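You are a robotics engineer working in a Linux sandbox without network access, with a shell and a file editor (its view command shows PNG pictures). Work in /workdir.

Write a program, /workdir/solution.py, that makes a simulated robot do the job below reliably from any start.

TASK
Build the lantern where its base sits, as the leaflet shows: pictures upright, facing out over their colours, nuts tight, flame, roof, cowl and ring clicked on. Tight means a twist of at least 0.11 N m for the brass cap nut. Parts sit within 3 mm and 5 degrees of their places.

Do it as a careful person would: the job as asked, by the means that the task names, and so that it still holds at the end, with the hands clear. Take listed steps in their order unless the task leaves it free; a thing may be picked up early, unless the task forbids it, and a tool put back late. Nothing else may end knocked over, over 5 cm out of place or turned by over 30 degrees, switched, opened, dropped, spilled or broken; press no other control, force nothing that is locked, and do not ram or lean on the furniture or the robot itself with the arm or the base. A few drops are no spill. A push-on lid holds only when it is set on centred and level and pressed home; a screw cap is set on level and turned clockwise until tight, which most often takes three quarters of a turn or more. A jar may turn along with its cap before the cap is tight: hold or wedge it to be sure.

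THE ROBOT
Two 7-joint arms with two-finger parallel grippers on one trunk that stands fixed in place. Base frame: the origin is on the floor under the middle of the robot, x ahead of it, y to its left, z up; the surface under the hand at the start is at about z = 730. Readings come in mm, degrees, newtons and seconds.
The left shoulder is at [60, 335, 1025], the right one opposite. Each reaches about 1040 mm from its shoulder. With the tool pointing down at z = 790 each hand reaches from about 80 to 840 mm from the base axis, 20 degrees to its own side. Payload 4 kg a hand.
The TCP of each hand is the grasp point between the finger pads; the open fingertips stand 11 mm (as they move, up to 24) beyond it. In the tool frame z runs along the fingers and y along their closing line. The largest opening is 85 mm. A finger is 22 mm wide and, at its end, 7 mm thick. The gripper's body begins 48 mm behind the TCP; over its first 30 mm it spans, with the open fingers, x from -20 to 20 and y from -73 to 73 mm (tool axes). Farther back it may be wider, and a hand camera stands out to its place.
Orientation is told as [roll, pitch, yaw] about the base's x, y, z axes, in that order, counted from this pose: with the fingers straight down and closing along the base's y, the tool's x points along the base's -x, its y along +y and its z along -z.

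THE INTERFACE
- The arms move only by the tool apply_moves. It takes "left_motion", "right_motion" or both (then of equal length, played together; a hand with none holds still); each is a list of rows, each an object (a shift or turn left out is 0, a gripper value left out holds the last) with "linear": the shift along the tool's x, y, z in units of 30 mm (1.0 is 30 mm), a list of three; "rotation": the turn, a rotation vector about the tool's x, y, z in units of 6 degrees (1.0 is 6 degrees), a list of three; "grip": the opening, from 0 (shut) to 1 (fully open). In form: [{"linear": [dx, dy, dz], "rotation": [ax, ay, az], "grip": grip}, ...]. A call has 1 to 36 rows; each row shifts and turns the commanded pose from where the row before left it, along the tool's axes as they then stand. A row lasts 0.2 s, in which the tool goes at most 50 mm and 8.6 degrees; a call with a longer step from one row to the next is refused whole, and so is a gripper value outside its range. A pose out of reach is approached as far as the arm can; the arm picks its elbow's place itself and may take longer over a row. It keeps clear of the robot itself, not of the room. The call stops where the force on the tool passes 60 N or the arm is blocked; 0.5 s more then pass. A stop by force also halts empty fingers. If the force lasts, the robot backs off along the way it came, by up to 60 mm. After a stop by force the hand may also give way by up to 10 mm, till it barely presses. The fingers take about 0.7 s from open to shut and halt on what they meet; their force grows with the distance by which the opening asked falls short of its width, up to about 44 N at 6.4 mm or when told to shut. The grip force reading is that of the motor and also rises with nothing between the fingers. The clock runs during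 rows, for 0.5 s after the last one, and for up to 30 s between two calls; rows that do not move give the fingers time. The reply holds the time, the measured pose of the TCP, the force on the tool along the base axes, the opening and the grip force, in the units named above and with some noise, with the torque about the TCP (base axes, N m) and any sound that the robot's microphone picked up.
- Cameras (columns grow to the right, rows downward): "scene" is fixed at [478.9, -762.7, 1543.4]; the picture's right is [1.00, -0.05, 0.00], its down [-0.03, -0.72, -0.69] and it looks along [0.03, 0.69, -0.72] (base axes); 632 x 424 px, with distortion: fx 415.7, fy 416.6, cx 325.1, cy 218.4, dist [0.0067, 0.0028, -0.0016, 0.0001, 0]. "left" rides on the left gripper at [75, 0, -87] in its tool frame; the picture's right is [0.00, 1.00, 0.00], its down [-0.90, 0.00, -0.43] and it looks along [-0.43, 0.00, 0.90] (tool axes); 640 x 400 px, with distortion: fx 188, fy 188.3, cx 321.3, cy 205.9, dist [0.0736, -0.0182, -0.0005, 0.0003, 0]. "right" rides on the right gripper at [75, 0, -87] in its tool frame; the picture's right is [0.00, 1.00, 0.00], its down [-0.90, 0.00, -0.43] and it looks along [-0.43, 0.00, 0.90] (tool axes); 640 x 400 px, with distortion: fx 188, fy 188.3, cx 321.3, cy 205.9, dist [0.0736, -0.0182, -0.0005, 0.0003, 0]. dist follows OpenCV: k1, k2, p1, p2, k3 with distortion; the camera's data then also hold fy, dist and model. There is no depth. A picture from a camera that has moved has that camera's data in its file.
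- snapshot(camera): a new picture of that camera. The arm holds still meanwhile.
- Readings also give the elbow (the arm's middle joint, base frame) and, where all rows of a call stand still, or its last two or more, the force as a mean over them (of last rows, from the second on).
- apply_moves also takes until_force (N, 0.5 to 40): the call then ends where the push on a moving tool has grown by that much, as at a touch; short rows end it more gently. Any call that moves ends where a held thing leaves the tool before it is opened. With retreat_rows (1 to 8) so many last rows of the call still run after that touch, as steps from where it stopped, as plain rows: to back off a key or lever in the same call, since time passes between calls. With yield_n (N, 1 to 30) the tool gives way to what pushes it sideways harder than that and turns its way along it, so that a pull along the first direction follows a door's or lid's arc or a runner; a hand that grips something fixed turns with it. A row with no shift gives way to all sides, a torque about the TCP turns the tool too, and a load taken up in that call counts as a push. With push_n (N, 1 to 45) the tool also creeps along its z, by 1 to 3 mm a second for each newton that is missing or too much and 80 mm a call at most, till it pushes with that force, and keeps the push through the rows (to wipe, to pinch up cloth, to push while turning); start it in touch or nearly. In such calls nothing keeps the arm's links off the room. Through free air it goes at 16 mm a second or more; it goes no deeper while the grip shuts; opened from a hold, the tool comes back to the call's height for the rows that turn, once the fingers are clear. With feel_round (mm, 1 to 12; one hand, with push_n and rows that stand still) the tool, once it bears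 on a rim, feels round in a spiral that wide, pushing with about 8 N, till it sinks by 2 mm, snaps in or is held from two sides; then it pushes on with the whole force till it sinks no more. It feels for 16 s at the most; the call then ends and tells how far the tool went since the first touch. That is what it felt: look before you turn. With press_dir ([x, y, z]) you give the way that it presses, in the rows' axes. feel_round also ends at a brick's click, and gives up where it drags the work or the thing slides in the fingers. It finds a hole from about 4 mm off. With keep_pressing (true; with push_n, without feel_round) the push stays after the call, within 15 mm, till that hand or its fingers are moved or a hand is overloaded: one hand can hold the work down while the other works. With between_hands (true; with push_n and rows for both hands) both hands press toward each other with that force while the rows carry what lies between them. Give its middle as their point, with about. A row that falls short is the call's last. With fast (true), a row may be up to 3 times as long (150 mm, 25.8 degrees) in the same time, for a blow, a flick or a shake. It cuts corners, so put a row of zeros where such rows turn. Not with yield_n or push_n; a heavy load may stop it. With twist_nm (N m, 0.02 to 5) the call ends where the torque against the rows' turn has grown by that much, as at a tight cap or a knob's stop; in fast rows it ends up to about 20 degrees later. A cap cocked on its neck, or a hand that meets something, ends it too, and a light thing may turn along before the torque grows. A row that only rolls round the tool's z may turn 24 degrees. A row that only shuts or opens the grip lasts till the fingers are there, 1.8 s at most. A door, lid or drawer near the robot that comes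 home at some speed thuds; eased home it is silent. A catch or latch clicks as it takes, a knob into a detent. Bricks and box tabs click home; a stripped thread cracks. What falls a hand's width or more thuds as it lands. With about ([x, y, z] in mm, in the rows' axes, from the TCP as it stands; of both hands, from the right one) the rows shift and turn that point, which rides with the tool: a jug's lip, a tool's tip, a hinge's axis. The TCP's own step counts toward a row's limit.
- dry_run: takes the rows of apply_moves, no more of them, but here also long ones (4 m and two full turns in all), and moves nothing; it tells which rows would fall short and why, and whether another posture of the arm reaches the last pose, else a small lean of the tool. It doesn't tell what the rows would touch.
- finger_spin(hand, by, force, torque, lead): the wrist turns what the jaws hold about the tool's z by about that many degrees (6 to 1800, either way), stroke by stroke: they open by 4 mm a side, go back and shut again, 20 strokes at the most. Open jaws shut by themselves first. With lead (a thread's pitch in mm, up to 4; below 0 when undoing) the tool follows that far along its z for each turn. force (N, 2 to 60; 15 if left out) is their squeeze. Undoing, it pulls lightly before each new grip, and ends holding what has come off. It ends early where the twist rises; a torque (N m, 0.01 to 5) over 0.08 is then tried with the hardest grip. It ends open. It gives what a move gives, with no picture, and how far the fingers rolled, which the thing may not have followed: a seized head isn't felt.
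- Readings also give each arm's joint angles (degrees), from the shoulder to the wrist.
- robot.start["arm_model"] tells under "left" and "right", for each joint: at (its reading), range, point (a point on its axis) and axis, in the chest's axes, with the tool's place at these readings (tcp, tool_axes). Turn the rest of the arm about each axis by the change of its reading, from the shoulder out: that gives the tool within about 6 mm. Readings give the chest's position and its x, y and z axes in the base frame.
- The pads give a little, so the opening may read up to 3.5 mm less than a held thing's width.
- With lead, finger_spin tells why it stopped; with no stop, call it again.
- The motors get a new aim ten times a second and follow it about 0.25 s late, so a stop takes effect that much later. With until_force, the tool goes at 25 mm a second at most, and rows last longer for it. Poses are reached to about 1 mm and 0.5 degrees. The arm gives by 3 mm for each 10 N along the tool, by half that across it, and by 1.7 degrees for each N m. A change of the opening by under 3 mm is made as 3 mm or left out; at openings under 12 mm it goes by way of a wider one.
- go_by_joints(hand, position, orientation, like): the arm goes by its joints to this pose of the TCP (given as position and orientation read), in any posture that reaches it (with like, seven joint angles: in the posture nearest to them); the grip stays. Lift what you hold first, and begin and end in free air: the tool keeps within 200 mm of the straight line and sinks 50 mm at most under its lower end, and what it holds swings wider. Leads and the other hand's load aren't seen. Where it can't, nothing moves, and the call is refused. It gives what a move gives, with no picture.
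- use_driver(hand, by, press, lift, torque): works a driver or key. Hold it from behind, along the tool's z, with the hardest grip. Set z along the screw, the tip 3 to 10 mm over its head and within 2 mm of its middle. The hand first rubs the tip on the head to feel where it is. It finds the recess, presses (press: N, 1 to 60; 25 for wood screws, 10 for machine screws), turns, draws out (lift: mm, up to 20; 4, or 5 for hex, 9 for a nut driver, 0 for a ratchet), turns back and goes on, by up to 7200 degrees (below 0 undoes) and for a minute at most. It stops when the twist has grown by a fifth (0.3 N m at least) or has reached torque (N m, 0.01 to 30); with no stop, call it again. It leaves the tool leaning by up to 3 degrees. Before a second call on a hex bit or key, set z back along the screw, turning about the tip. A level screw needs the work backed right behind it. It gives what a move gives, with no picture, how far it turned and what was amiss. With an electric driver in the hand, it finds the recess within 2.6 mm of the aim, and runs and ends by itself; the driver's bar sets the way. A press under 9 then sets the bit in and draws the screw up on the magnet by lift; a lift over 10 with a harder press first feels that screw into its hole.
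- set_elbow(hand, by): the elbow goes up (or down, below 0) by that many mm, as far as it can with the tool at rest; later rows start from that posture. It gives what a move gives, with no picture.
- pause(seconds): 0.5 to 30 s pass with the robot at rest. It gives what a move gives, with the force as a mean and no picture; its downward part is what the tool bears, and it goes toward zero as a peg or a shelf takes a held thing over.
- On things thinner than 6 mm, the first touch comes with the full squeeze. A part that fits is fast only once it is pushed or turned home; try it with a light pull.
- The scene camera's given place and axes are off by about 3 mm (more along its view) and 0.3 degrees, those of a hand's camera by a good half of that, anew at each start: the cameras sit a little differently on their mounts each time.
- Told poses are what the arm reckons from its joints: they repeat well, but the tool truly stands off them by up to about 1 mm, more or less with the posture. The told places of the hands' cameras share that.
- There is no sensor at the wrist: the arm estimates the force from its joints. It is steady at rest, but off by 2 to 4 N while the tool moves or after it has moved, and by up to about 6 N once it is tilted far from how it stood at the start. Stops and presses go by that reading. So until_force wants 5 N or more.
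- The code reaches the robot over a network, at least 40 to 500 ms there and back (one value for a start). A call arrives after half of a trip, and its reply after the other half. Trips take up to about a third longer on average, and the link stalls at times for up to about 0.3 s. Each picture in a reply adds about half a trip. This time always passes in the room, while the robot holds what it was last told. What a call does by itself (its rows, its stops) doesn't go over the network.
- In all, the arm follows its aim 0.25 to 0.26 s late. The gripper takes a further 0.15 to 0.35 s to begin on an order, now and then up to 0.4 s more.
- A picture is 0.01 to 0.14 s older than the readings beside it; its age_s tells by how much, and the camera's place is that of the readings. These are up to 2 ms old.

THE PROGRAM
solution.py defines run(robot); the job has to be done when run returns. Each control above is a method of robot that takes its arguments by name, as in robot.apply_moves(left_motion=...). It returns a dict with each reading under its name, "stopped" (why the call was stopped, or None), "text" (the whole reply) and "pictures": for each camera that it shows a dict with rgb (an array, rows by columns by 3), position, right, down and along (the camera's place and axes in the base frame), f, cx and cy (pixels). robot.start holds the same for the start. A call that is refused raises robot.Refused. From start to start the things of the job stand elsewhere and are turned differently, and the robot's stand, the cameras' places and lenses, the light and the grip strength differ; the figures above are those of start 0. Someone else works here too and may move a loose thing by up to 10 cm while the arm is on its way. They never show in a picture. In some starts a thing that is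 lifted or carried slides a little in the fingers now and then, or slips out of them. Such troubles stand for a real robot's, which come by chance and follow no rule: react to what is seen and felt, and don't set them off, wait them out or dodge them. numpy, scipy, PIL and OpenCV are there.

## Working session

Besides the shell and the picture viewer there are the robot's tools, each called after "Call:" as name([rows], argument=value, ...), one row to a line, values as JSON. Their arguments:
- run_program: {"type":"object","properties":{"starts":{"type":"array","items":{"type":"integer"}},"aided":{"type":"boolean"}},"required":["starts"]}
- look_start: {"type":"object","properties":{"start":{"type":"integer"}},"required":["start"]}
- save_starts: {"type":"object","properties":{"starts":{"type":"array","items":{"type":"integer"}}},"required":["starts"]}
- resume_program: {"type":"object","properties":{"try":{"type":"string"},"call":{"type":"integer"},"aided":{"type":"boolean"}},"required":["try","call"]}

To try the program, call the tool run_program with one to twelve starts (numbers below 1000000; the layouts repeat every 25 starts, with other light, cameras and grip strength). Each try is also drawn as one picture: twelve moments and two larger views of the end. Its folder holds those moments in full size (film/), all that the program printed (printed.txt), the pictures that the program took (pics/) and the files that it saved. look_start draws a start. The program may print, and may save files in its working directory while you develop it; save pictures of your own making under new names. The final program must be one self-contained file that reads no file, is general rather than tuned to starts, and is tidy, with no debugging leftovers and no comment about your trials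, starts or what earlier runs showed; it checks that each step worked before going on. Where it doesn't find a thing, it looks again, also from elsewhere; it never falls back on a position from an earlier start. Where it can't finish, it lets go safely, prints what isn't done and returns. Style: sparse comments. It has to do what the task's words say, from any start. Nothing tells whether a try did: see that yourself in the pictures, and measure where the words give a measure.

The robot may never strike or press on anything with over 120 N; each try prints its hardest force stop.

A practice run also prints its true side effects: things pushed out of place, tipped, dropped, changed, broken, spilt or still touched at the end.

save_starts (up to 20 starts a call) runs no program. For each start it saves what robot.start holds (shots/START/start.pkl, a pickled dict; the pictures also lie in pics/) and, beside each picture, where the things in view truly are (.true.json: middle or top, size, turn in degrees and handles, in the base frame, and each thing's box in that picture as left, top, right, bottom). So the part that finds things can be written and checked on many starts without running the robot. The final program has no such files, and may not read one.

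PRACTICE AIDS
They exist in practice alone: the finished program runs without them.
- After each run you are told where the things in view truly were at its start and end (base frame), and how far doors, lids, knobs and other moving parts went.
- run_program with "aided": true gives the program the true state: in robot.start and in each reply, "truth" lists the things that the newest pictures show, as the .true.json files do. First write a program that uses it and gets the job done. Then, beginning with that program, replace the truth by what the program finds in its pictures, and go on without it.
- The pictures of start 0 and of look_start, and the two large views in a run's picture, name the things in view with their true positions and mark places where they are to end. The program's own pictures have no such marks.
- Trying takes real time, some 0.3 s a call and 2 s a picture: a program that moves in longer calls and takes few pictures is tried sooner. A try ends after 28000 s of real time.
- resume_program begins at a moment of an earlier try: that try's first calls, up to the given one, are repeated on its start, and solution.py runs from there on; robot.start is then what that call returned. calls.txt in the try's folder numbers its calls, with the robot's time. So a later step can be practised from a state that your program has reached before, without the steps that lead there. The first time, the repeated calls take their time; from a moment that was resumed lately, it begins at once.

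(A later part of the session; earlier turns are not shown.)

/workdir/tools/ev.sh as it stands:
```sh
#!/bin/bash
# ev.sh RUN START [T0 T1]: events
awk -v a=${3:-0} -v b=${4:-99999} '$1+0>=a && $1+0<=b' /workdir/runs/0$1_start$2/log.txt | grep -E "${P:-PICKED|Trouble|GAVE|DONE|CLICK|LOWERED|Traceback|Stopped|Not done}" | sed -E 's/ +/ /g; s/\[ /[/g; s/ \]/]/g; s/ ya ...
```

```bash
cd /workdir && for s in 500 502 503 505; do echo "== $s"; P="DROPPED|PICKED|Trouble|GAVE|DONE|Traceback|LOCATED|trace" C=125 tools/ev.sh 22 $s | grep -v "slipped out" | sed -E 's/ cpu [0-9]+//; s/ open [0-9.]+//; s/DROPPED (.*) row ([0-9]+).*/DROP \1 \2/; s/(PICKED.*|DONE.*) T .*/\1/; s/ panel//; s/\.[0-9]( |\])/\1/g' | awk '/DROP/{f=1} f' | grep -v "DONE post\|PICKED post left cost [01] width 20 \| 60 score 0.[6-9]"; done
```

```text
== 500
 168 DROP post 7
 195 trace post [22, 23, 24] 190 score 0.51 [731 -12 822] tilt 1 yaw 179 normal 90
 228 trace post [25, 26, 27] 60 score 0.53 [731 -12 821] tilt 1 yaw 179 normal 90
 228 LOCATED post [731 -12 821] T [-0 0 0] tilt 0/0.5
 260 PICKED post right cost 1 width 20 lean 27->27
 514 PICKED flower left cost 0 width 3 lean 18->18
 517 DROP flower 1
 538 trace flower [49, 50, 51] 190 score 0.72 [664 90. 799] tilt 77 yaw -80 normal 92
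 570 LOCATED flower [664. 89 799] T [-1. 0 -0] tilt 77/76.8
 616 PICKED flower left cost 2 width 3 lean 5->9
 665 LOCATED flower [665 164 787] T [-0 0 -0] tilt 90/89.8
 703 PICKED flower right cost 2 width 3 lean 27->63
 893 Trouble: the flower does not go home.
== 502
 281 DROP post 3
 307 trace post [32, 33, 34] 190 score 0.48 [760 300 802] tilt 179 yaw 175 normal 90
 345 trace post [35, 36, 37] 60 score 0.43 [760 300 802] tilt 180 yaw 175 normal 90
 345 LOCATED post [760 300 802] T [-0 -0 -0] tilt 0/0.3
 513 PICKED flower left cost 0 width 3 lean 9->9
 518 DROP flower 8
 537 trace flower [49, 50, 51] 190 score 0.68 [660 51 777] tilt 90 yaw 179 normal 20
 570 LOCATED flower [659 51. 778] T [-0 -0. -0] tilt 90/89.9
 624 PICKED flower right cost 9 width 10 lean 46->50
 643 Trouble: the right arm was held up.
 668 Trouble: the right arm was held up.
 689 Trouble: the right arm was held up.
 689 GAVE UP flower the flower panel could not be fitted
 737 PICKED wave left cost 1 width 3 lean 27->27
 740 DROP wave 0
 761 trace wave [65, 66, 67] 190 score 0.70 [492 330 748] tilt 103 yaw -90 normal 167
 789 LOCATED wave [491 330 748] T [0 -0 -0] tilt 103/102.9
 827 PICKED wave left cost 9 width 8 lean 59->31
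 887 trace wave [76, 77, 78] 60 score 0.56 [559 330 787] tilt 90 yaw -89 normal 90
 887 LOCATED wave [559 330 787] T [0 -0 -0] tilt 90/90.0
 920 PICKED wave left cost 2 width 3 lean 63->27
 991 LOCATED wave [560 328 798.] T [-0 0 -1.] tilt 0/0.1
1022 PICKED wave left cost 1 width 3 lean 36->36
1060 DONE wave 
1085 PICKED sun left cost 1 width 3 lean 18->18
1089 DROP sun 5
1109 trace sun [97, 98, 99] 190 score 0.60 [642 156 754] tilt 90 yaw -90 normal 18
1143 LOCATED sun [642 156 755] T [0 -0 -0] tilt 90/90.2
1192 PICKED sun left cost 7 width 8 lean 43->31
1192 Trouble: the left hand has no clear way.
1261 LOCATED sun [559 213 787] T [0 0 -0] tilt 90/90.1
1290 PICKED sun left cost 2 width 3 lean 27->63
== 503
 348 DROP post 6
 364 trace post [37, 38, 39] 190 score 0.46 [699 195 794] tilt 3 yaw 92 normal 90
 403 trace post [40, 41, 42] 60 score 0.48 [699 197 802] tilt 0 yaw -177 normal 90
 403 LOCATED post [699 197 802] T [-0 -0 -0] tilt 0/0.1
 488 PICKED flower left cost 0 width 3 lean 18->18
 493 DROP flower 7
 511 trace flower [49, 50, 51] 190 score 0.70 [661. 24 777] tilt 90 yaw -179 normal 21
 546 LOCATED flower [660 25 778.] T [0 0 0.] tilt 90/89.8
 590 PICKED flower left cost 10 width 10 lean 47->43
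 590 Trouble: the left hand has no clear way.
 647 LOCATED flower [665 165 796] T [-0 0 0] tilt 180/179.7
 690 PICKED flower right cost 4 width 3 lean 63->27
 739 LOCATED flower [665 164 786] T [-0 -0 0] tilt 90/90.4
 785 PICKED flower left cost 5 width 6 lean 42->51
 857 LOCATED flower [664 165 796] T [-0 0 0] tilt 0/0.3
 888 PICKED flower left cost 0 width 3 lean 18->18
 924 DONE flower 
 945 PICKED wave left cost 2 width 3 lean 36->36
 949 DROP wave 7
 967 trace wave [91, 92, 93] 190 score 0.72 [476 393 736] tilt 95 yaw 172 normal 174
 997 LOCATED wave [476 394 736] T [-0 -0 0] tilt 95/94.9
 997 Trouble: the wave cannot be reached.
1033 LOCATED wave [476. 393 736.] T [-0. 0 1.] tilt 95/94.6
1033 Trouble: the wave cannot be reached.
1068 LOCATED wave [476 394 735] T [-0 -0 1] tilt 95/94.6
1068 Trouble: the wave cannot be reached.
1068 GAVE UP wave the wave panel could not be fitted
1105 PICKED sun left cost 1 width 3 lean 18->18
1108 DROP sun 3
1128 trace sun [104, 105, 106] 190 score 0.69 [559 166 796] tilt 0 yaw -90 normal 90
1157 trace sun [107, 108, 109] 60 score 0.59 [559. 166 794] tilt 1 yaw -90 normal 89
1157 LOCATED sun [559. 166 794] T [-0. -0 2] tilt 0/0.9
1186 PICKED sun left cost 1 width 3 lean 18->18
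1222 DONE sun 
1242 PICKED leaf left cost 0 width 3 lean 9->9
1246 DROP leaf 6
1265 trace leaf [116, 117, 118] 190 score 0.76 [584 194 756] tilt 74 yaw -93 normal 164
== 505
 206 DROP post 5
 228 trace post [27, 28, 29] 190 score 0.57 [781 84. 749] tilt 91 yaw -122 normal 178
 260 LOCATED post [781. 84 748] T [0. 0 0] tilt 90/89.7
 283 PICKED post left cost 9 width 20 lean 18->18
 315 LOCATED post [525 -226 748] T [0 0 0] tilt 90/89.8
 338 PICKED post right cost 2 width 20 lean 27->63
 373 LOCATED post [517 83 802.] T [-0 0 0.] tilt 0/0.4
 558 PICKED flower left cost 0 width 3 lean 9->9
 561 DROP flower 4
 579 trace flower [57, 58, 59] 190 score 0.80 [613 216 780.] tilt 69 yaw -90 normal 159
 611 LOCATED flower [612 216 779] T [0 0 0] tilt 69/69.1
 665 PICKED flower right cost 9 width 6 lean 64->36
 809 LOCATED flower [606 201 760] T [0 0 0] tilt 90/89.9
 849 Trouble: the fingers missed the flower.
 872 LOCATED flower [606 201 760] T [0 0 0] tilt 90/89.7
 916 PICKED flower left cost 12 width 8 lean 64->41
 916 Trouble: the left hand has no clear way.
1076 Trouble: the flower is not seen in its seat.
1076 GAVE UP flower the flower panel could not be fitted
1091 Trouble: the wave has moved.
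1116 LOCATED wave [524 324. 797] T [-0 1. -0] tilt 3/3.4
1145 PICKED wave left cost 1 width 3 lean 36->36
1148 DROP wave 3
1167 trace wave [131, 132, 133] 190 score 0.57 [629 328 796] tilt 176 yaw -88 normal 86
1195 trace wave [134, 135, 136] 60 score 0.53 [629 328 796] tilt 177 yaw -88 normal 87
1195 LOCATED wave [629 328 796] T [-74 80 -795] tilt 90/176.5
```

```bash
cd /workdir && wc -l src/*.py && cat src/a_*.py src/b_*.py
```

```text
   289 src/a_geometry.py
    50 src/b_hand.py
   178 src/c_parts.py
   281 src/d_view.py
   291 src/e_find.py
   234 src/f_arm.py
   253 src/g_plan.py
   507 src/h_build.py
  2083 total
"""Builds the printed lantern with two arms and their hand cameras. Units: mm, degrees, N."""
import contextlib
import functools
import heapq
import itertools
import re

import cv2
import numpy as np
from scipy import ndimage
from scipy.spatial import cKDTree
from scipy.spatial.transform import Rotation

X, Y, Z = np.eye(3)
norm = np.linalg.norm


# ---------------------------------------------------------------- poses

def turn(vector):
    """Pose of a rotation given as a rotation vector in degrees."""
    pose = np.eye(4)
    pose[:3, :3] = cv2.Rodrigues(np.radians(np.asarray(vector, float)))[0]
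    return pose


def shift(*vector):
    pose = np.eye(4)
    pose[:3, 3] = np.ravel(vector)
    return pose


def inverse(pose):
    result = np.eye(4)
    result[:3, :3] = pose[:3, :3].T
    result[:3, 3] = -pose[:3, 3] @ pose[:3, :3]
    return result


def carry(pose, points):
    return np.asarray(points, float) @ pose[:3, :3].T + pose[:3, 3]


def local(pose, points):
    return (np.asarray(points, float) - pose[:3, 3]) @ pose[:3, :3]


def carry_all(poses, points):
    return points @ poses[:, :3, :3].transpose(0, 2, 1) + poses[:, None, :3, 3]


def coordinates(pose, points):
    """Local x, y and z of many points, as three rows."""
    return pose[:3, :3].T @ points.T - (pose[:3, 3] @ pose[:3, :3])[:, None]


def rotation_vector(pose):
    return np.degrees(Rotation.from_matrix(pose[:3, :3]).as_rotvec())


def nudge(step):
    return shift(step[:3]) @ turn(step[3:])


def combined(*families):
    """All products of one pose from each family."""
    return functools.reduce(lambda a, b: (np.asarray(a)[:, None] @ b).reshape(-1, 4, 4), families)


def apart(a, b):
    """Distance and angle between two poses."""
    cosine = (np.sum(a[:3, :3] * b[:3, :3]) - 1) / 2
    return norm(a[:3, 3] - b[:3, 3]), np.degrees(np.arccos(np.clip(cosine, -1, 1)))


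def unit(vector):
    return vector / np.maximum(norm(vector, axis=-1, keepdims=True), 1e-9)


def angle(a, b):
    return np.degrees(np.arccos(np.clip(unit(a) @ unit(b), -1, 1)))


def swing(a, b):
    """Rotation vector of the shortest turn from direction a to direction b."""
    axis = np.cross(a, b)
    if norm(axis) < 1e-9:
        axis = np.cross(a, X if abs(unit(a)[0]) < 0.9 else Y)
    return unit(axis) * angle(a, b)


def bearing(vector):
    return np.degrees(np.arctan2(vector[1], vector[0]))


def towards(degrees):
    return np.array([np.cos(np.radians(degrees)), np.sin(np.radians(degrees)), 0.0])


def multiples(low, high, step):
    return step * np.arange(np.ceil(low / step), np.floor(high / step) + 1)


def spaced(a, b, step):
    """Middles of equal pieces, about `step` long, of the stretch from a to b."""
    a, b = np.asarray(a, float), np.asarray(b, float)
    count = max(1, int(round(norm(b - a) / step)))
    return a + np.multiply.outer((np.arange(count) + 0.5) / count, b - a)


# ---------------------------------------------------------------- shapes

def join(pieces):
    pieces = [(np.zeros((0, 3)), np.zeros((0, 3)))] + list(pieces)
    return np.vstack([p for p, _ in pieces]), np.vstack([t for _, t in pieces])


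def line(a, b, step=2.5):
    """Points and tangents along a straight edge."""
    points = spaced(a, b, step)
    return points, np.tile(unit(np.subtract(b, a)), (len(points), 1))


def circle(radius, centre, step=2.5):
    arcs = np.linspace(0, 2 * np.pi, 4 * max(3, int(np.pi * radius / step / 2)), endpoint=False)
    cos, sin = np.cos(arcs), np.sin(arcs)
    return radius * np.c_[cos, sin, 0 * cos] + centre, np.c_[-sin, cos, 0 * cos]


class Box:
    def __init__(self, low, high, pose=np.eye(4), spacing=(4, 4, 4)):
        self.half, self.spacing = np.abs(np.subtract(high, low)) / 2, spacing
        self.pose = pose @ shift(np.add(low, high) / 2)
        self.hulls = [carry(self.pose, list(itertools.product(*zip(-self.half, self.half))))]

    def distance(self, points):
        beyond = np.abs(coordinates(self.pose, points)) - self.half[:, None]
        return norm(np.maximum(beyond, 0), axis=0) + np.minimum(beyond.max(0), 0)

    def contour(self, eye):
        edges = []
        for axis, a, b in itertools.product(range(3), (-1, 1), (-1, 1)):
            ends = [carry(self.pose, np.roll([end, a, b], axis) * self.half) for end in (-1, 1)]
            edges.append(line(*ends, self.spacing[axis]))
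        return join(edges)

    def surface(self, step):
        ticks = [np.linspace(-h, h, int(np.ceil(2 * h / step)) + 1) for h in self.half]
        grid = np.stack(np.meshgrid(*ticks), -1).reshape(-1, 3)
        return carry(self.pose, grid[(np.abs(grid) > self.half - 1e-6).any(1)])


class Drum(Box):
    """The cylinder about z that fills a box, for quick distances."""

    def distance(self, points):
        x, y, z = coordinates(self.pose, points)
        return np.maximum(np.hypot(x, y) - self.half[0], np.abs(z) - self.half[2])


class Lathe:
    """Solid of revolution about z with a closed, counter-clockwise (radius, height) profile."""

    def __init__(self, profile, pose=np.eye(4), smooth=()):
        self.corners, self.pose, self.smooth = np.array(profile, float), pose, smooth
        self.sides = [(a, b) for a, b in zip(self.corners, np.roll(self.corners, -1, 0)) if a[0] + b[0] > 0]
        self.hulls = [carry(pose, join(circle(r, z * Z, 6) for r, z in side)[0])
                      for side in self.sides if side[1][1] > side[0][1]]

    def distance(self, points):
        x, y, z = coordinates(self.pose, points)
        r = np.hypot(x, y)
        nearest, inside = np.full(r.shape, np.inf), np.zeros(r.shape, bool)
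        for a, b in self.sides:
            (dr, dz), pr, pz = b - a, r - a[0], z - a[1]
            along = np.clip((pr * dr + pz * dz) / (dr * dr + dz * dz), 0, 1)
            nearest = np.minimum(nearest, np.hypot(pr - along * dr, pz - along * dz))
            if dz:
                inside ^= ((a[1] > z) != (b[1] > z)) & (pr < pz * dr / dz)
        return np.where(inside, -nearest, nearest)

    def contour(self, eye):
        eye = local(self.pose, eye)
        reach, facing = max(np.hypot(*eye[:2]), 1e-6), bearing(eye)
        slopes = np.roll(self.corners, -1, 0) - self.corners
        edges = []
        for i, (r, z) in enumerate(self.corners):
            if r:
                points, tangents = circle(r, z * Z, 2)
                out = points[:, :2] @ eye[:2] / r - r
                before, after = (dz * out > dr * (eye[2] - z) for dr, dz in slopes[[i - 1, i]])
                shows = before ^ after if i in self.smooth else before | after
                edges.append((points[shows], tangents[shows]))
        for a, b in self.sides:
            dr, dz = b - a
            grazing = (a[0] + dr / dz * (eye[2] - a[1])) / reach if dz else np.inf
            if abs(grazing) < 1:
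                for sign in (-1, 1):
                    out = towards(facing + sign * np.degrees(np.arccos(grazing)))
                    edges.append(line(a[0] * out + a[1] * Z, b[0] * out + b[1] * Z, 1.8))
        points, tangents = join(edges)
        return carry(self.pose, points), tangents @ self.pose[:3, :3].T

    def surface(self, step):
        rings = [c for a, b in self.sides for c in np.linspace(a, b, int(norm(b - a) / step) + 1, endpoint=False)]
        return carry(self.pose, join(circle(r, z * Z, step) for r, z in rings + [self.corners[-1]])[0])


class Plate(Box):
    """Box with a round hole along z."""

    def __init__(self, low, high, hole):
        super().__init__(low, high)
        self.hole = hole

    def distance(self, points):
        return np.maximum(super().distance(points), self.hole - np.hypot(*coordinates(self.pose, points)[:2]))

    def rims(self, step):
        return [circle(self.hole, self.pose[:3, 3] + side * self.half[2] * Z, step) for side in (-1, 1)]

    def contour(self, eye):
        return join([super().contour(eye)] + self.rims(4))

    def surface(self, step):
        points = super().surface(step)
        return np.vstack([points[self.distance(points) < 0.01], join(self.rims(step))[0]])


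class Hoop:
    """Round wire bent to a circle about z."""

    def __init__(self, radius, wire, pose):
        self.radius, self.wire, self.pose = radius, wire, pose
        cuts = [carry(pose, [(radius + wire * r) * towards(a) + wire * z * Z for r, z, _ in circle(1, 0 * Z)[0][::2]])
                for a in range(0, 361, 15)]
        self.hulls = [np.vstack(pair) for pair in zip(cuts, cuts[1:])]

    def distance(self, points):
        x, y, z = coordinates(self.pose, points)
        return np.hypot(np.hypot(x, y) - self.radius, z) - self.wire

    def contour(self, eye):
        core, tangents = circle(self.radius, 0 * Z)
        core, tangents = carry(self.pose, core), tangents @ self.pose[:3, :3].T
        out = self.wire * unit(np.cross(tangents, core - eye))
        return join([(core + out, tangents), (core - out, tangents)])

    def surface(self, step):
        return np.vstack([hull[:len(hull) // 2] for hull in self.hulls])


class Shape:
    """Union of solids, with further edges that show on their faces."""

    def __init__(self, *solids, marks=()):
        self.solids, self.marks = solids, join(marks)
        self.hulls = [hull for solid in solids for hull in solid.hulls]
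        self.corners = np.vstack(self.hulls)
        self.half = np.ptp(self.corners, axis=0) / 2
        self.centre = self.corners.min(0) + self.half
        self.radius = norm(self.corners - self.centre, axis=1).max()

    def distance(self, points):
        return np.min([solid.distance(points) for solid in self.solids], 0)

    def contour(self, eye):
        return join([solid.contour(eye) for solid in self.solids] + [self.marks])

    def points(self):
        return np.vstack([solid.surface(5 if self.radius < 150 else 14) for solid in self.solids])

    def hides(self, eye, points, margin):
        """Which sight lines from the points to the eye come nearer to the shape than `margin`."""
        span, ways = norm(eye - points, axis=1), unit(eye - points)
        closest = np.sum((self.centre - points) * ways, 1)
        miss = norm(points + closest[:, None] * ways - self.centre, axis=1)
        chord = np.sqrt(np.maximum((self.radius + 3) ** 2 - miss ** 2, 0))
        gone, end = np.maximum(closest - chord, 1.0), np.minimum(closest + chord, span)
        hidden = np.zeros(len(points), bool)
        for _ in range(60):
            live = np.flatnonzero(~hidden & (gone < end))
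            if not len(live):
                break
            room = self.distance(points[live] + gone[live, None] * ways[live]) - margin
            hidden[live] = room < 0
            gone[live] += np.maximum(room, 0.6 + 0.03 * gone[live])
        return hidden


# ---------------------------------------------------------------- the hand

FULL_GAP = 85.0
CAMERA_AT = np.array([75.0, 0.0, -87.0])
DOWN = np.diag([-1.0, 1.0, -1.0, 1.0])
PAD_EDGES = join(line(np.multiply(a, (1, side, 1)), np.multiply(b, (1, side, 1)), step) for side in (-1, 1)
                 for a, b, step in [((-11, 42.6, -20), (-11, 42.6, 5), 3), ((-8, 42.6, 11), (7, 42.6, 11), 3),
                                    ((8.5, 44.5, 10), (8.5, 48, 10), 0.5)])


def fingertip(gap):
    """How far the fingertips stand beyond the TCP at this opening."""
    return np.sqrt(57.15 ** 2 - (gap / 2 - 4.9) ** 2) - 33.0


def link(a, b, half_width, half_thickness):
    dy, dz = np.subtract(b, a)
    pose = shift(0, *a) @ turn(X * np.degrees(np.arctan2(-dy, dz)))
    return Box((-half_width, -half_thickness, -4), (half_width, half_thickness, np.hypot(dy, dz) + 4.5), pose)


@functools.lru_cache(None)
def finger_shape(gap):
    tip, half = fingertip(gap), gap / 2
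    closing = np.radians(41.1) - np.arcsin((half - 4.9) / 57.15)
    knee = np.array([30.6 + 31.7 * np.cos(closing - 0.12), -83.5 + 31.7 * np.sin(closing - 0.12)])
    solids = [Box((-16, -20, -70), (16, 20, -48)), Box((-21, -40, -100), (21, 40, -58))]
    for s in (-1, 1):
        solids += [Box((-11, s * half, tip - 38), (11, s * (half + 7.5), tip)),
                   Box((-7.5, s * (half + 2), tip - 45), (7.5, s * (half + 13.5), tip - 8)),
                   link((s * (half + 8), tip - 45), (s * (half + 25), tip - 51), 13.5, 6.5),
                   link((s * 13, -77), (s * (half + 7.8), tip - 45), 19.5, 6.5),
                   link(knee * (s, 1), (s * (half + 25), tip - 51), 13.5, 6.5),
                   link((s * 30.6, -83.5), knee * (s, 1), 13.5, 7)]
    return Shape(*solids)


WRIST_BOXES = (Drum((-42, -42, -160), (42, 42, -98)),
               Drum((-46, -46, -350), (46, 46, -160)),
               Box((-60, -18, -125), (-36, 18, -84)),
               Box((40, -47, -192), (86, 47, -133)),
               Box((35, -12, -122), (70, 12, -100)),
               Box((-18, -18, -30), (18, 18, 1), shift(CAMERA_AT) @ turn(-25.5 * Y)))


@functools.lru_cache(None)
def hand_shape(gap):
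    return Shape(*finger_shape(gap).solids, *WRIST_BOXES)
```

```bash
cd /workdir && cat src/c_*.py src/d_*.py
```

```text
# ---------------------------------------------------------------- the kit
# Places are told from the middle of the base's top, with x towards the blue mark.

QUARTERS = [turn(90 * k * Z) for k in range(4)]
TABLE, BOARD = -29.0, -20.0
BOARD_LOW, BOARD_HIGH = np.array([-200.0, -370.0]), np.array([140.0, 370.0])
ROD, ROD_TOP, THREAD, PITCH = 55.0, 136.5, 5.3, 0.8
STRIPE, RACK_HEIGHT, PEG_HEIGHT = 11.6, 18.0, 36.0
PANEL_SIDES = [shift(58 * Z) @ turn(90 * k * Y) @ shift(-58 * Z) for k in range(4)]
CORNERS = [(ROD, -ROD), (ROD, ROD), (-ROD, -ROD), (-ROD, ROD)]


def fourfold(edges):
    points, tangents = join(edges)
    return [(carry(quarter, points), carry(quarter, tangents)) for quarter in QUARTERS]


def outline(corners, step):
    return [line(a, b, step) for a, b in zip(corners, corners[1:])]


def cylinder(radius, low, high, x=0, y=0):
    return Lathe([(0, low), (radius, low), (radius, high), (0, high)], shift(x, y, 0))


class Pinch:
    """Where the fingers find a part `width` wide: along the `span` of each stance's z, every `spin` degrees."""

    def __init__(self, width, span, spin=10, stances=(np.eye(4),), clearance=1.4, cost=0):
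        self.width, self.span, self.stances, self.clearance, self.cost = width, span, stances, clearance, cost
        self.spins = np.array([turn(degrees * Z) for degrees in range(0, 360, spin)])


def edge_pinch(width, skews, cost):
    """A pinch anywhere on a panel's rim; with a skew, one finger can get under a panel that lies."""
    rim = [side @ shift(x, 0, 58 + high - 7) for side, (wide, high) in zip(PANEL_SIDES, [(48, 58), (58, 48)] * 2)
           for x in np.linspace(9 - wide, wide - 9, 5)]
    return Pinch(width, (-7 if any(skews) else -20, 7), 180, combined(rim, [turn(skew * X) for skew in skews]), 0.5, cost)


class Kind(Shape):
    """A sort of part with its foot at z = 0. It looks the same `folds` times about z and can rest at the `tilts`."""

    def __init__(self, *solids, colour, pinch, tilts, folds=36, pinches_lying=(), plain=(), marks=(), reversible=False):
        super().__init__(*solids, *plain, marks=marks)
        self.colour, self.coloured, self.tilts, self.folds = colour, Shape(*solids), tilts, folds
        self.pinch, self.pinches_lying, self.foot = pinch, pinches_lying or [pinch], self.hulls[0][:, 1].max()
        self.repeats = [turn(360 / folds * k * Z) for k in range(folds)]
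        self.flips = [np.eye(4), shift(2 * self.centre) @ turn(180 * X)][:1 + reversible]


CUP = Kind(Lathe([(0, 0), (24, 0), (24, 23), (19.5, 23), (19.5, 4), (0, 4)]),
           colour='brass', pinch=Pinch(48, (0, 23)), tilts=(0, 90, 180))
BODY = Kind(Lathe([(0, 0), (19, 0), (19, 40), (13.3, 40), (13.3, 4), (0, 4)]),
            colour='cream', pinch=Pinch(38, (0, 40)), tilts=(0, 90, 180))
BATTERY = Kind(cylinder(13, 0, 34.5), plain=[cylinder(13, 34.5, 48.5), cylinder(4, 48, 50)],
               colour='blue', pinch=Pinch(26, (0, 48.5)), tilts=(0, 90))
FLAME = Kind(Lathe([(13.3, 0), (19, 0), (19, 23), (0, 23), (0, 17), (13.3, 17)]),
             plain=[Lathe([(0, 22), (3.2, 22), (3.2, 26), (5.7, 32), (0.6, 47), (0, 47)], smooth=(2, 3, 4))],
             colour='cream', pinch=Pinch(38, (0, 23)), tilts=(0, 90, 128))
POST = Kind(Box((-10, -10, 0), (10, 10, 126), spacing=(1.7, 1.7, 9)),
            marks=[circle(3.1, 126 * Z)] + fourfold(
                outline([(10, 2.3, 126), (6, 2.3, 126), (6, -2.3, 126), (10, -2.3, 126)], 2)
                + [line((10, y, 0), (10, y, 126), 12) for y in (-2.3, 2.3)]),
            colour='wood', pinch=Pinch(20, (100, 126), 90), tilts=(0, 90), folds=4, reversible=True,
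            pinches_lying=[Pinch(20, (100, 126), 90, [shift(-z * Z) for z in (0, 25, 50)]),
                           Pinch(22.5, (100, 126), 90, [shift(-z * Z) @ turn(skew * Z) for z in (0, 25, 50)
                                                        for skew in (-20, 20)], cost=2)])
PANEL = Kind(Box((-48, -1.5, 0), (48, 1.5, 116)), colour='cream', tilts=(0,), folds=1,
             marks=[line((-48, 1.5, z), (48, 1.5, z), 4) for z in (STRIPE, 116 - STRIPE)],
             pinch=Pinch(3, (86, 116), 180, [shift(x * X) for x in (0, -10, 10, -20, 20)]),
             pinches_lying=[edge_pinch(3, [0], 0), edge_pinch(6, [-16, 16], 0.8), edge_pinch(8, [-30, 30], 1.6),
                            edge_pinch(10, [-40, 40], 3)])
FRAME = Kind(Plate((-68, -68, 0), (68, 68, 8), 42), marks=fourfold([circle(3.5, (ROD, ROD, 8))]),
             colour='teal', pinch=Pinch(27, (0, 8), 90, [shift(y * Y) for y in (-54.5, 54.5)]), tilts=(0,), folds=4)
NUT = Kind(Lathe([(2.7, 0), (10.4, 0), (10.4, 13.2), (8.7, 17.3), (5.2, 19.1), (0, 19.7), (0, 11), (2.7, 11)],
                 smooth=(3, 4)),
           colour='brass', pinch=Pinch(20.8, (0, 13)), tilts=(0, 90, 180),
           pinches_lying=[Pinch(20.8, (0, 13)),
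                          Pinch(23.2, (-7, 7), 15, [shift(8 * Z) @ turn(skew * X) for skew in (-40, -18, 18, 40)], cost=1.5)])
ROOF = Kind(Lathe([(0, 0), (41.5, 0), (41.5, 7.5), (52, 7.5), (52, 10), (19, 39.5), (19, 61), (12, 61), (12, 68.5),
                   (0, 68.5)]),
            colour='copper', pinch=Pinch(38, (40, 61)), tilts=(0, 123))
COWL = Kind(Lathe([(12.3, 0), (25, 0), (25, 10), (19.4, 15.5), (9, 19.5), (0, 20), (0, 8), (12.3, 8)], smooth=(3, 4)),
            plain=[cylinder(3.2, 19, 28)], colour='teal', pinch=Pinch(50, (0, 10)), tilts=(0, 141))
RING = Kind(Lathe([(3.4, 0), (8.9, 0), (8.9, 15), (0, 15), (0, 9), (3.4, 9)]),
            Hoop(17.8, 2.1, shift(34 * Z) @ turn(90 * X)), colour='brass', tilts=(0, 100), folds=2,
            pinch=Pinch(4.4, (17, 54), 180),
            pinches_lying=[Pinch(40.4, (29, 37), 180, [turn(90 * Z)], -0.5), Pinch(17.8, (0, 15)),
                           Pinch(54.6, (-3, 3), 180, [shift(26 * Z) @ turn(100 * X) @ turn(90 * Y) @ flip
                                                      for flip in QUARTERS[::2]], -1)])
BOXES = (POST, PANEL, FRAME)

BASE = Shape(Box((-74, -74, BOARD), (74, 74, -8)), Plate((-74, -74, -12), (74, 74, 0), 24.5))
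BASE_BORDERS = join(fourfold([line((59.9, -28, 0.65), (59.9, 28, 0.65), 4)]
                             + [line((63, y, 0.65), (69, y, 0.65), 2) for y in (-31.55, 31.55)]))
BASE_EDGES = join(fourfold([line((74, 38 * s, 0), (74, 70 * s, 0), 4) for s in (-1, 1)]))
RODS = [Shape(cylinder(2.5, -8, ROD_TOP, x, y)) for x, y in CORNERS]
RACKS = [shift(x, y, BOARD) @ turn(90 * Z) for x in (-100, 5) for y in (190, 305)]
PEGS = [(100, y) for y in (155, 215, 275, 335)]
RAILS = [Shape(Box((x - 6, -370, BOARD), (x + 6, -200, -8))) for x in (30, 80)]
JIG = ([BASE, *RODS, *RAILS, Shape(cylinder(3, BOARD, BOARD + 9, -35, -135))]
       + [Shape(cylinder(2.6, BOARD, BOARD + PEG_HEIGHT, x, y)) for x, y in PEGS]
       + [Shape(Box((74, -30, BOARD), (83, 30, -8), quarter)) for quarter in QUARTERS]
       + [Shape(*(Box((-40, 2.5 * side, 0), (40, 14 * side, RACK_HEIGHT), rack) for side in (-1, 1))) for rack in RACKS])
FLOORS = [Shape(Box((*BOARD_LOW, TABLE), (*BOARD_HIGH, BOARD))), *RAILS, BASE]
MARKS = ('blue', 'magenta', 'green', 'orange')


class Thing:
    def __init__(self, shape, pose=None):
        self.shape, self.pose = shape, pose

    @property
    def centre(self):
        return carry(self.pose, self.shape.centre)

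    def hides(self, eye, points, margin):
        return self.shape.hides(local(self.pose, eye), local(self.pose, points), margin)


class Part(Thing):
    """It first meets its mates `entry` above its seat, and ends with its lowest `sunk` out of the fingers' reach.

    A part that clicks has a `knob`: its width, and the height of the shoulder under it that the fingertips press on.
    """

    def __init__(self, name, kind, seat, entry, sunk=0, mates=(), knob=None, stand=None, mark=None):
        super().__init__(kind, stand)
        self.name, self.seat, self.entry, self.sunk = name, seat, entry, sunk
        self.mates, self.knob, self.mark = list(mates), knob, mark
        self.certain = stand is not None
        self.inspected = self.astray = self.placed = self.done = False
        self.origin, self.detours, self.tried = None, 0, []

    @property
    def spot(self):
        return carry(self.pose, self.shape.coloured.centre)

    @property
    def guided(self):
        """Whether it runs down a rod or grooves, which take it the last of the way by themselves."""
        return self.entry > 100

    @contextlib.contextmanager
    def bound_for(self, stand, entry):
        """Lets a rack or a peg take the place of its seat for a while."""
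        kept = self.seat, self.entry, self.mates
        self.seat, self.entry, self.mates = stand, entry, []
        try:
            yield
        finally:
            self.seat, self.entry, self.mates = kept


def leaflet(site):
    """The parts in the order of the leaflet's steps."""
    def at(*place):
        return site @ shift(*place)

    cup = Part('candle cup', CUP, at(0, 0, -8), 8, sunk=8)
    body = Part('candle body', BODY, at(0, 0, -4), 19, sunk=19, mates=[cup])
    battery = Part('battery', BATTERY, at(0, 0, 0), 36, sunk=36, mates=[body])
    flame = Part('flame top', FLAME, at(0, 0, 36), 14, mates=[battery, body], knob=(11.4, 23))
    posts = [Part('post', POST, at(*corner, -8), ROD_TOP + 8, stand=at(*peg, BOARD)) for corner, peg in zip(CORNERS, PEGS)]
    panels = []
    for picture, mark in ('flower', 'magenta'), ('wave', 'blue'), ('sun', 'orange'), ('leaf', 'green'):
        seat = site @ QUARTERS[MARKS.index(mark)] @ shift(ROD * X) @ turn(-90 * Z)
        beside = [post for post in posts if apart(post.seat, seat)[0] < 70]
        panels.append(Part(picture + ' panel', PANEL, seat, 118, mates=beside, mark=mark))
    frame = Part('top frame', FRAME, at(0, 0, 118), ROD_TOP - 118, sunk=-11, stand=at(55, -285, -8))
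    nuts = [Part('cap nut', NUT, at(x, y, 126 + THREAD), ROD_TOP - 126 - THREAD, sunk=-4) for x, y in CORNERS]
    roof = Part('roof', ROOF, at(0, 0, 118.5), 7.5, mates=[frame], knob=(24, 61))
    cowl = Part('cowl', COWL, at(0, 0, 179.5), 7.5, mates=[roof], knob=(6.4, 20))
    ring = Part('ring', RING, at(0, 0, 199.5) @ turn(90 * Z), 8, mates=[cowl], knob=(4.4, 15))
    return [cup, body, battery, flame, *posts, *panels, frame, *nuts, roof, cowl, ring]


# ---------------------------------------------------------------- pictures

class View:
    """A picture and the place of its camera; a hand's calibration applies to all its pictures."""

    def __init__(self, picture, arm=None):
        self.rgb, self.arm = picture['rgb'].astype(np.float32), arm
        self.focal = np.array([picture['f'], picture.get('fy', picture['f'])])
        self.middle = np.array([picture['cx'], picture['cy']])
        self.distortion = picture.get('dist', np.zeros(5))
        self.told = shift(picture['position'])
        self.told[:3, :3] = np.transpose([picture['right'], picture['down'], picture['along']])
        self.offset = np.zeros(3)
        self.free = np.ones(self.rgb.shape[:2], np.float32)
        if arm:
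            self.on_tool = inverse(arm.pose) @ shift(arm.bias) @ self.told
            self.free -= self.silhouette([Thing(finger_shape(round(arm.gap)), arm.pose)], 3)

    @property
    def pose(self):
        return shift(self.arm.bias + self.offset) @ self.told @ self.arm.mount if self.arm else self.told

    @property
    def eye(self):
        return self.pose[:3, 3]

    def tint(self):
        """Logarithms of red over green, of green over blue and of green."""
        red, green, blue = cv2.split(np.log(cv2.GaussianBlur(self.rgb, (0, 0), 0.7) + 4))
        return np.dstack([red - green, green - blue, green])

    def grain(self):
        return cv2.GaussianBlur(grain(self.tint), (0, 0), 1) * self.free[..., None]

    def project(self, points, pose=None):
        points = local(self.pose if pose is None else pose, points)
        x, y = np.moveaxis(points[..., :2] / np.maximum(points[..., 2:], 1.0), -1, 0)
        k1, k2, p1, p2, k3 = self.distortion
        r = np.minimum(x * x + y * y, 3.6)
        scale = 1 + r * (k1 + r * (k2 + r * k3)) + 2 * (p1 * np.clip(y, -2, 2) + p2 * np.clip(x, -2, 2))
        return np.stack([x * scale + p2 * r, y * scale + p1 * r], -1) * self.focal + self.middle

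    def rays(self, pixels):
        flat = cv2.undistortPoints((pixels[:, None] - self.middle) / self.focal, np.eye(3), np.array(self.distortion))
        return np.c_[flat[:, 0], np.ones(len(flat))] @ self.pose[:3, :3].T

    def scale(self, point):
        """Pixels to a millimetre at a point."""
        return self.focal[0] / max(local(self.pose, point)[2], 30)

    def shows(self, points):
        return sample(self.free, self.project(points)) > 0.99

    def silhouette(self, things, grow):
        hulls = [self.project(carry(thing.pose, hull)) for thing in things for hull in thing.shape.hulls]
        return cv2.dilate(fill(hulls, self.rgb.shape[:2]), np.ones((2 * grow + 1,) * 2, np.uint8))

    def agreement(self, points, tangents, poses):
        """For each of many poses, how well the picture's edges run along these."""
        scores = np.zeros(len(poses))
        for first in range(0, len(poses) if len(points) else 0, 1000):
            pixels, ahead = (self.project(carry_all(poses[first:first + 1000], p)) for p in (points, points + tangents))
            scores[first:first + 1000] = np.sum(sample(self.grain, pixels) * doubled(unit(ahead - pixels)), (1, 2))
        return scores


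def doubled(tangents):
    x, y = np.moveaxis(tangents, -1, 0)
    return np.stack([y * y - x * x, -2 * x * y], -1)


def grain(tint):
    """The edges' normals with their angles doubled, so that their sense does not count."""
    along_y, along_x = np.gradient(cv2.GaussianBlur(tint, (0, 0), 0.8) * np.float32((2, 2.5, 1)), axis=(0, 1))
    xx, xy, yy = (np.sum(a * b, 2) for a, b in [(along_x, along_x), (along_x, along_y), (along_y, along_y)])
    return np.dstack([xx - yy, 2 * xy]) / (cv2.dilate(xx + yy, None) + 0.0006)[..., None]


def sample(image, pixels, method=cv2.INTER_LINEAR):
    grid = np.clip(pixels, -9, 9999).astype(np.float32).reshape(len(pixels), -1, 2)
    return cv2.remap(image, grid, None, method).reshape(pixels.shape[:-1] + image.shape[2:])


def fill(hulls, size):
    mask = np.zeros(size, np.float32)
    for hull in hulls:
        corners = np.round(np.clip(hull, -9999, 9999) * 8).astype(np.int32)
        cv2.fillConvexPoly(mask, cv2.convexHull(corners), 1.0, shift=3)
    return mask


def plane(low, high, step, height):
    """Grid of points on a level plane, with x along its rows."""
    x, y = np.meshgrid(*(np.arange(a, b + step / 2, step) for a, b in zip(low, high)))
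    return np.stack([x, y, np.full(x.shape, float(height))], -1)


# ---------------------------------------------------------------- fitting edges

def steps(profiles):
    return norm(ndimage.gaussian_filter1d(profiles, 1.5, axis=1, order=1), axis=2) * 2


def ridges(profiles):
    return -ndimage.gaussian_filter1d(profiles.min(2), 2, axis=1, order=2) * 4


def search(view, pixels, tangents, reach, response):
    """Offset across each edge point to the likeliest edge within reach, and that edge's strength."""
    normals = tangents[:, ::-1] * (-1, 1)
    offsets = np.arange(-np.ceil(reach) - 3, np.ceil(reach) + 3.1, 0.5)
    across = pixels[:, None] + offsets[:, None] * normals[:, None]
    strength = response(sum(sample(view.rgb, across + k * tangents[:, None], cv2.INTER_CUBIC) for k in (-1, 0, 1)) / 3)
    left, here, right = strength[:, :-2], strength[:, 1:-1], strength[:, 2:]
    found = offsets[1:-1] + 0.25 * (left - right) / np.minimum(left - 2 * here + right, -1e-6)
    peaks = np.where((here >= left) & (here > right) & (here > 2.5) & (np.abs(found) <= reach), here, 0)
    best = np.arange(len(pixels)), np.argmax(np.sqrt(peaks) / (1 + (found / reach) ** 2), axis=1)
    return normals, np.where(peaks[best] > 0, found[best], 0), peaks[best]


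def solve_edges(tracks, spread, reaches, trust):
    """Parameters that lay the tracked edges on those pictured, and how well the pictures bear them out.

    A track holds a view, points, tangents, a response, the pixels to a millimetre
    and a function from the parameters and points to pixels.
    """
    values, prior = np.zeros(len(spread)), np.diag(np.square(1 / np.asarray(spread, float)))
    support = [0.0]
    for reach in reaches:
        hessian, gradient, support = prior.copy(), -prior @ values, []
        for view, points, tangents, response, scale, project in tracks:
            pixels, span = project(values, points), max(1.5, reach * scale)
            along = unit(project(values, points + 0.1 * tangents) - pixels)
            normals, misses, strengths = search(view, pixels, along, span, response)
            slopes = np.transpose([np.sum((project(values + step, points) - pixels) * normals, 1) / 0.01
                                   for step in 0.01 * np.eye(len(values))])
            clear = strengths / (strengths + 4)
            weights = clear / (1 + (3.5 * misses / span) ** 2) * trust / max(len(points), 40)
            hessian += slopes.T @ (slopes * weights[:, None])
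            gradient += slopes.T @ (misses * weights)
            support += list(clear / (1 + (misses / max(0.6, 0.4 * scale)) ** 2))
        values += np.linalg.solve(hessian, gradient)
    return values, np.sum(support) / (len(support) + 10)


def unscreened(view, points, screens):
    shown = view.shows(points)
    for screen in screens:
        shown[shown] = ~screen.hides(view.eye, points[shown], 0.3)
    return shown


def visible_edges(view, shape, pose, others=()):
    eye = local(pose, view.eye)
    points, tangents = shape.contour(eye)
    shown = unscreened(view, carry(pose, points), others) & (shape.distance(points) > -0.2)
    shown[shown] = ~shape.hides(eye, points[shown], -0.15)
    return points[shown], tangents[shown]


def fit(shape, pose, views, spread, reach=3.0, frame=None, others=()):
    """Refines a pose by the shape's edges; `spread` is its doubt along and about the axes of `frame`."""
    frame = shift(carry(pose, shape.centre)) if frame is None else frame
    start = inverse(frame) @ pose

    def moved(values):
        return frame @ nudge(values) @ start

    tracks = []
    for view in views:
        points, tangents = visible_edges(view, shape, pose, others)
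        if len(points) > 5:
            tracks.append((view, points, tangents, steps, view.scale(carry(pose, points.mean(0))),
                           lambda values, points, view=view: view.project(carry(moved(values), points))))
    values, support = solve_edges(tracks, spread, np.geomspace(reach, 0.8, 7), 100)
    return moved(values), support


def colouring(kind, pose, views, others):
    """How far the pixels that the part would cover at this pose have its colour."""
    points = carry(pose, kind.coloured.points[::1 + len(kind.coloured.points) // 150])
    tints = [sample(view.tint, view.project(points))[unscreened(view, points, others)] - view.arm.grey for view in views]
    return np.sum(np.minimum(likeness(kind.colour, np.vstack(tints)), 1)) / (sum(map(len, tints)) + 1)


def shortlist(shape, poses, scores, count, gap):
    """The best poses that differ by more than `gap` somewhere on the shape."""
    corners = carry_all(poses, shape.centre + shape.half * [(1, 1, 1), (1, -1, -1), (-1, 1, -1)])
    chosen, scores = [], np.array(scores, float)
    for _ in range(count):
        best = np.argmax(scores)
        chosen.append(poses[best])
        scores[norm(corners - corners[best], axis=2).max(1) <= gap] = -np.inf
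    return chosen


def best_fit(kind, guesses, views, others, frame=None):
    """Pose and support for the best of the guesses; each has a pose, a spread and a handicap."""
    results = []
    for guess, spread, handicap in guesses:
        pose, support = fit(kind, guess, views, spread, 3.5, frame, others)
        results.append((support + 0.3 * colouring(kind, pose, views, others) - handicap, pose, support))
    return max(results, key=lambda result: result[0])[1:]


@functools.lru_cache(None)
def slides(kind):
    """The ways in which a part can slide, pivot and droop between the pads."""
    size = min(kind.radius / 75, 1)
    sideways = [shift(x * X) for x in multiples(-0.6 * kind.half[0], 0.6 * kind.half[0], 1.3 + size)]
    drops = [shift(z * Z) for z in multiples(-30 * np.sqrt(size), 10 * size, 1.3 + size / 2)]
    pivots = [turn(tilt * Y) for tilt in multiples(-45, 45, 2 / size)]
    droops = [turn((x, y, 0)) for x, y in itertools.product(multiples(-12, 12, 2 / size), repeat=2)]
    return np.array(drops), combined(sideways, drops, pivots), combined(drops, droops)


def fit_held(kind, pose, views, others, pads):
    """The pose of a held part, which may have slid from the one expected."""
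    firm, loose = (1, 0.3, 0.3, 0.2, 0.4, 0.3), (1.5, 0.3, 1.5, 0.2, 1.5, 0.3)
    guesses = [(pose, firm, 0), (pose, loose, 0.03)]
    edges = [[rows[::1 + len(rows) // 80] for rows in visible_edges(view, kind, pose, others)] for view in views]
    for family in slides(kind):
        poses = pads @ family @ inverse(pads) @ pose
        scores = sum(view.agreement(*seen, poses) for view, seen in zip(views, edges))
        guesses += [(guess, loose, 0.08) for guess in shortlist(kind, poses, scores, int(np.log(len(poses))) + 1, 3)]
    return best_fit(kind, guesses, views, others, pads)[0]


def straight_edges(views, spot, within, heights):
    """The clearest straight edges round the spot, as middles and spans, placed in space by the other views."""
    found, ticks = [], line(-X / 2, X / 2, 0.1)
    for view in views:
        segments = cv2.createLineSegmentDetector(quant=1).detect(np.uint8(np.clip(view.tint[..., 2] * 80 - 195, 0, 255)))[0]
        for rays in view.rays(segments.reshape(-1, 2)).reshape(-1, 2, 3):
            a, b = (view.eye + np.outer((heights - view.eye[2]) / min(ray[2], -0.01), ray) for ray in rays)
            middles, spans = ((b + sign * a[:, None]).reshape(-1, 3) for sign in (1, -1))
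            likely = (np.abs(norm(spans, axis=1) - 85) < 55) & (norm((middles / 2 - spot)[:, :2], axis=1) < within)
            if angle(*rays) > 5 and likely.any():
                edges = np.zeros((likely.sum(), 4, 4))
                edges[:, :3, 0], edges[:, :3, 3] = spans[likely], middles[likely] / 2
                scores = sum(other.agreement(*ticks, edges) for other in views)
                found.append((scores.max() + angle(*rays) / 4, edges[scores.argmax(), :3, ::-3].T))
    return [edge for _, edge in heapq.nlargest(80, found, key=lambda entry: entry[0])]


def poses_along(kind, middle, span):
    """Poses of a box that has this stretch on one of its long edges."""
    poses = [np.zeros((0, 4, 4))]
    for axis in X, Z:
        reach, play = kind.half * (1 - axis), kind.half @ axis - norm(span) / 2 + 3
        if play > 0:
            rolls = [turn(roll * axis) for roll in np.arange(0, 360, 90 / norm(reach))]
            shifts = [shift(slide * axis - reach - kind.centre) for slide in multiples(-play, play, 2.5)]
            poses.append(combined([shift(middle) @ turn(swing(axis, span))], rolls, shifts))
    return np.vstack(poses)


def calibrate(views, site):
    """Mount error of a hand's camera and the base's pose as that hand finds it."""
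    on_tool = np.mean([view.on_tool for view in views], 0)

    def placed(values):
        return shift(values[6:9]) @ site @ turn(values[9] * Z)

    tracks = []
    for view in views:
        tracks.append((view, *PAD_EDGES, steps, 1.2,
                       lambda values, points, view=view: view.project(points, on_tool @ nudge(values[:6]))))
        for (points, tangents), response in (BASE_BORDERS, ridges), (BASE_EDGES, steps):
            shown = view.shows(carry(site, points))
            if shown.any():
                tracks.append((view, points[shown], tangents[shown], response, view.scale(site[:3, 3]),
                               lambda values, points, view=view:
                               view.project(carry(placed(values), points), view.told @ nudge(values[:6]))))
    spread, reaches = [2, 2, 3, 0.2, 0.2, 0.2, 9, 9, 9, 5], [7, 6, 6, 5, 5, 4, 3, 2, 1, 1, 1]
    values, support = solve_edges(tracks, spread, reaches, 100)
    return nudge(values[:6]), placed(values), support
```

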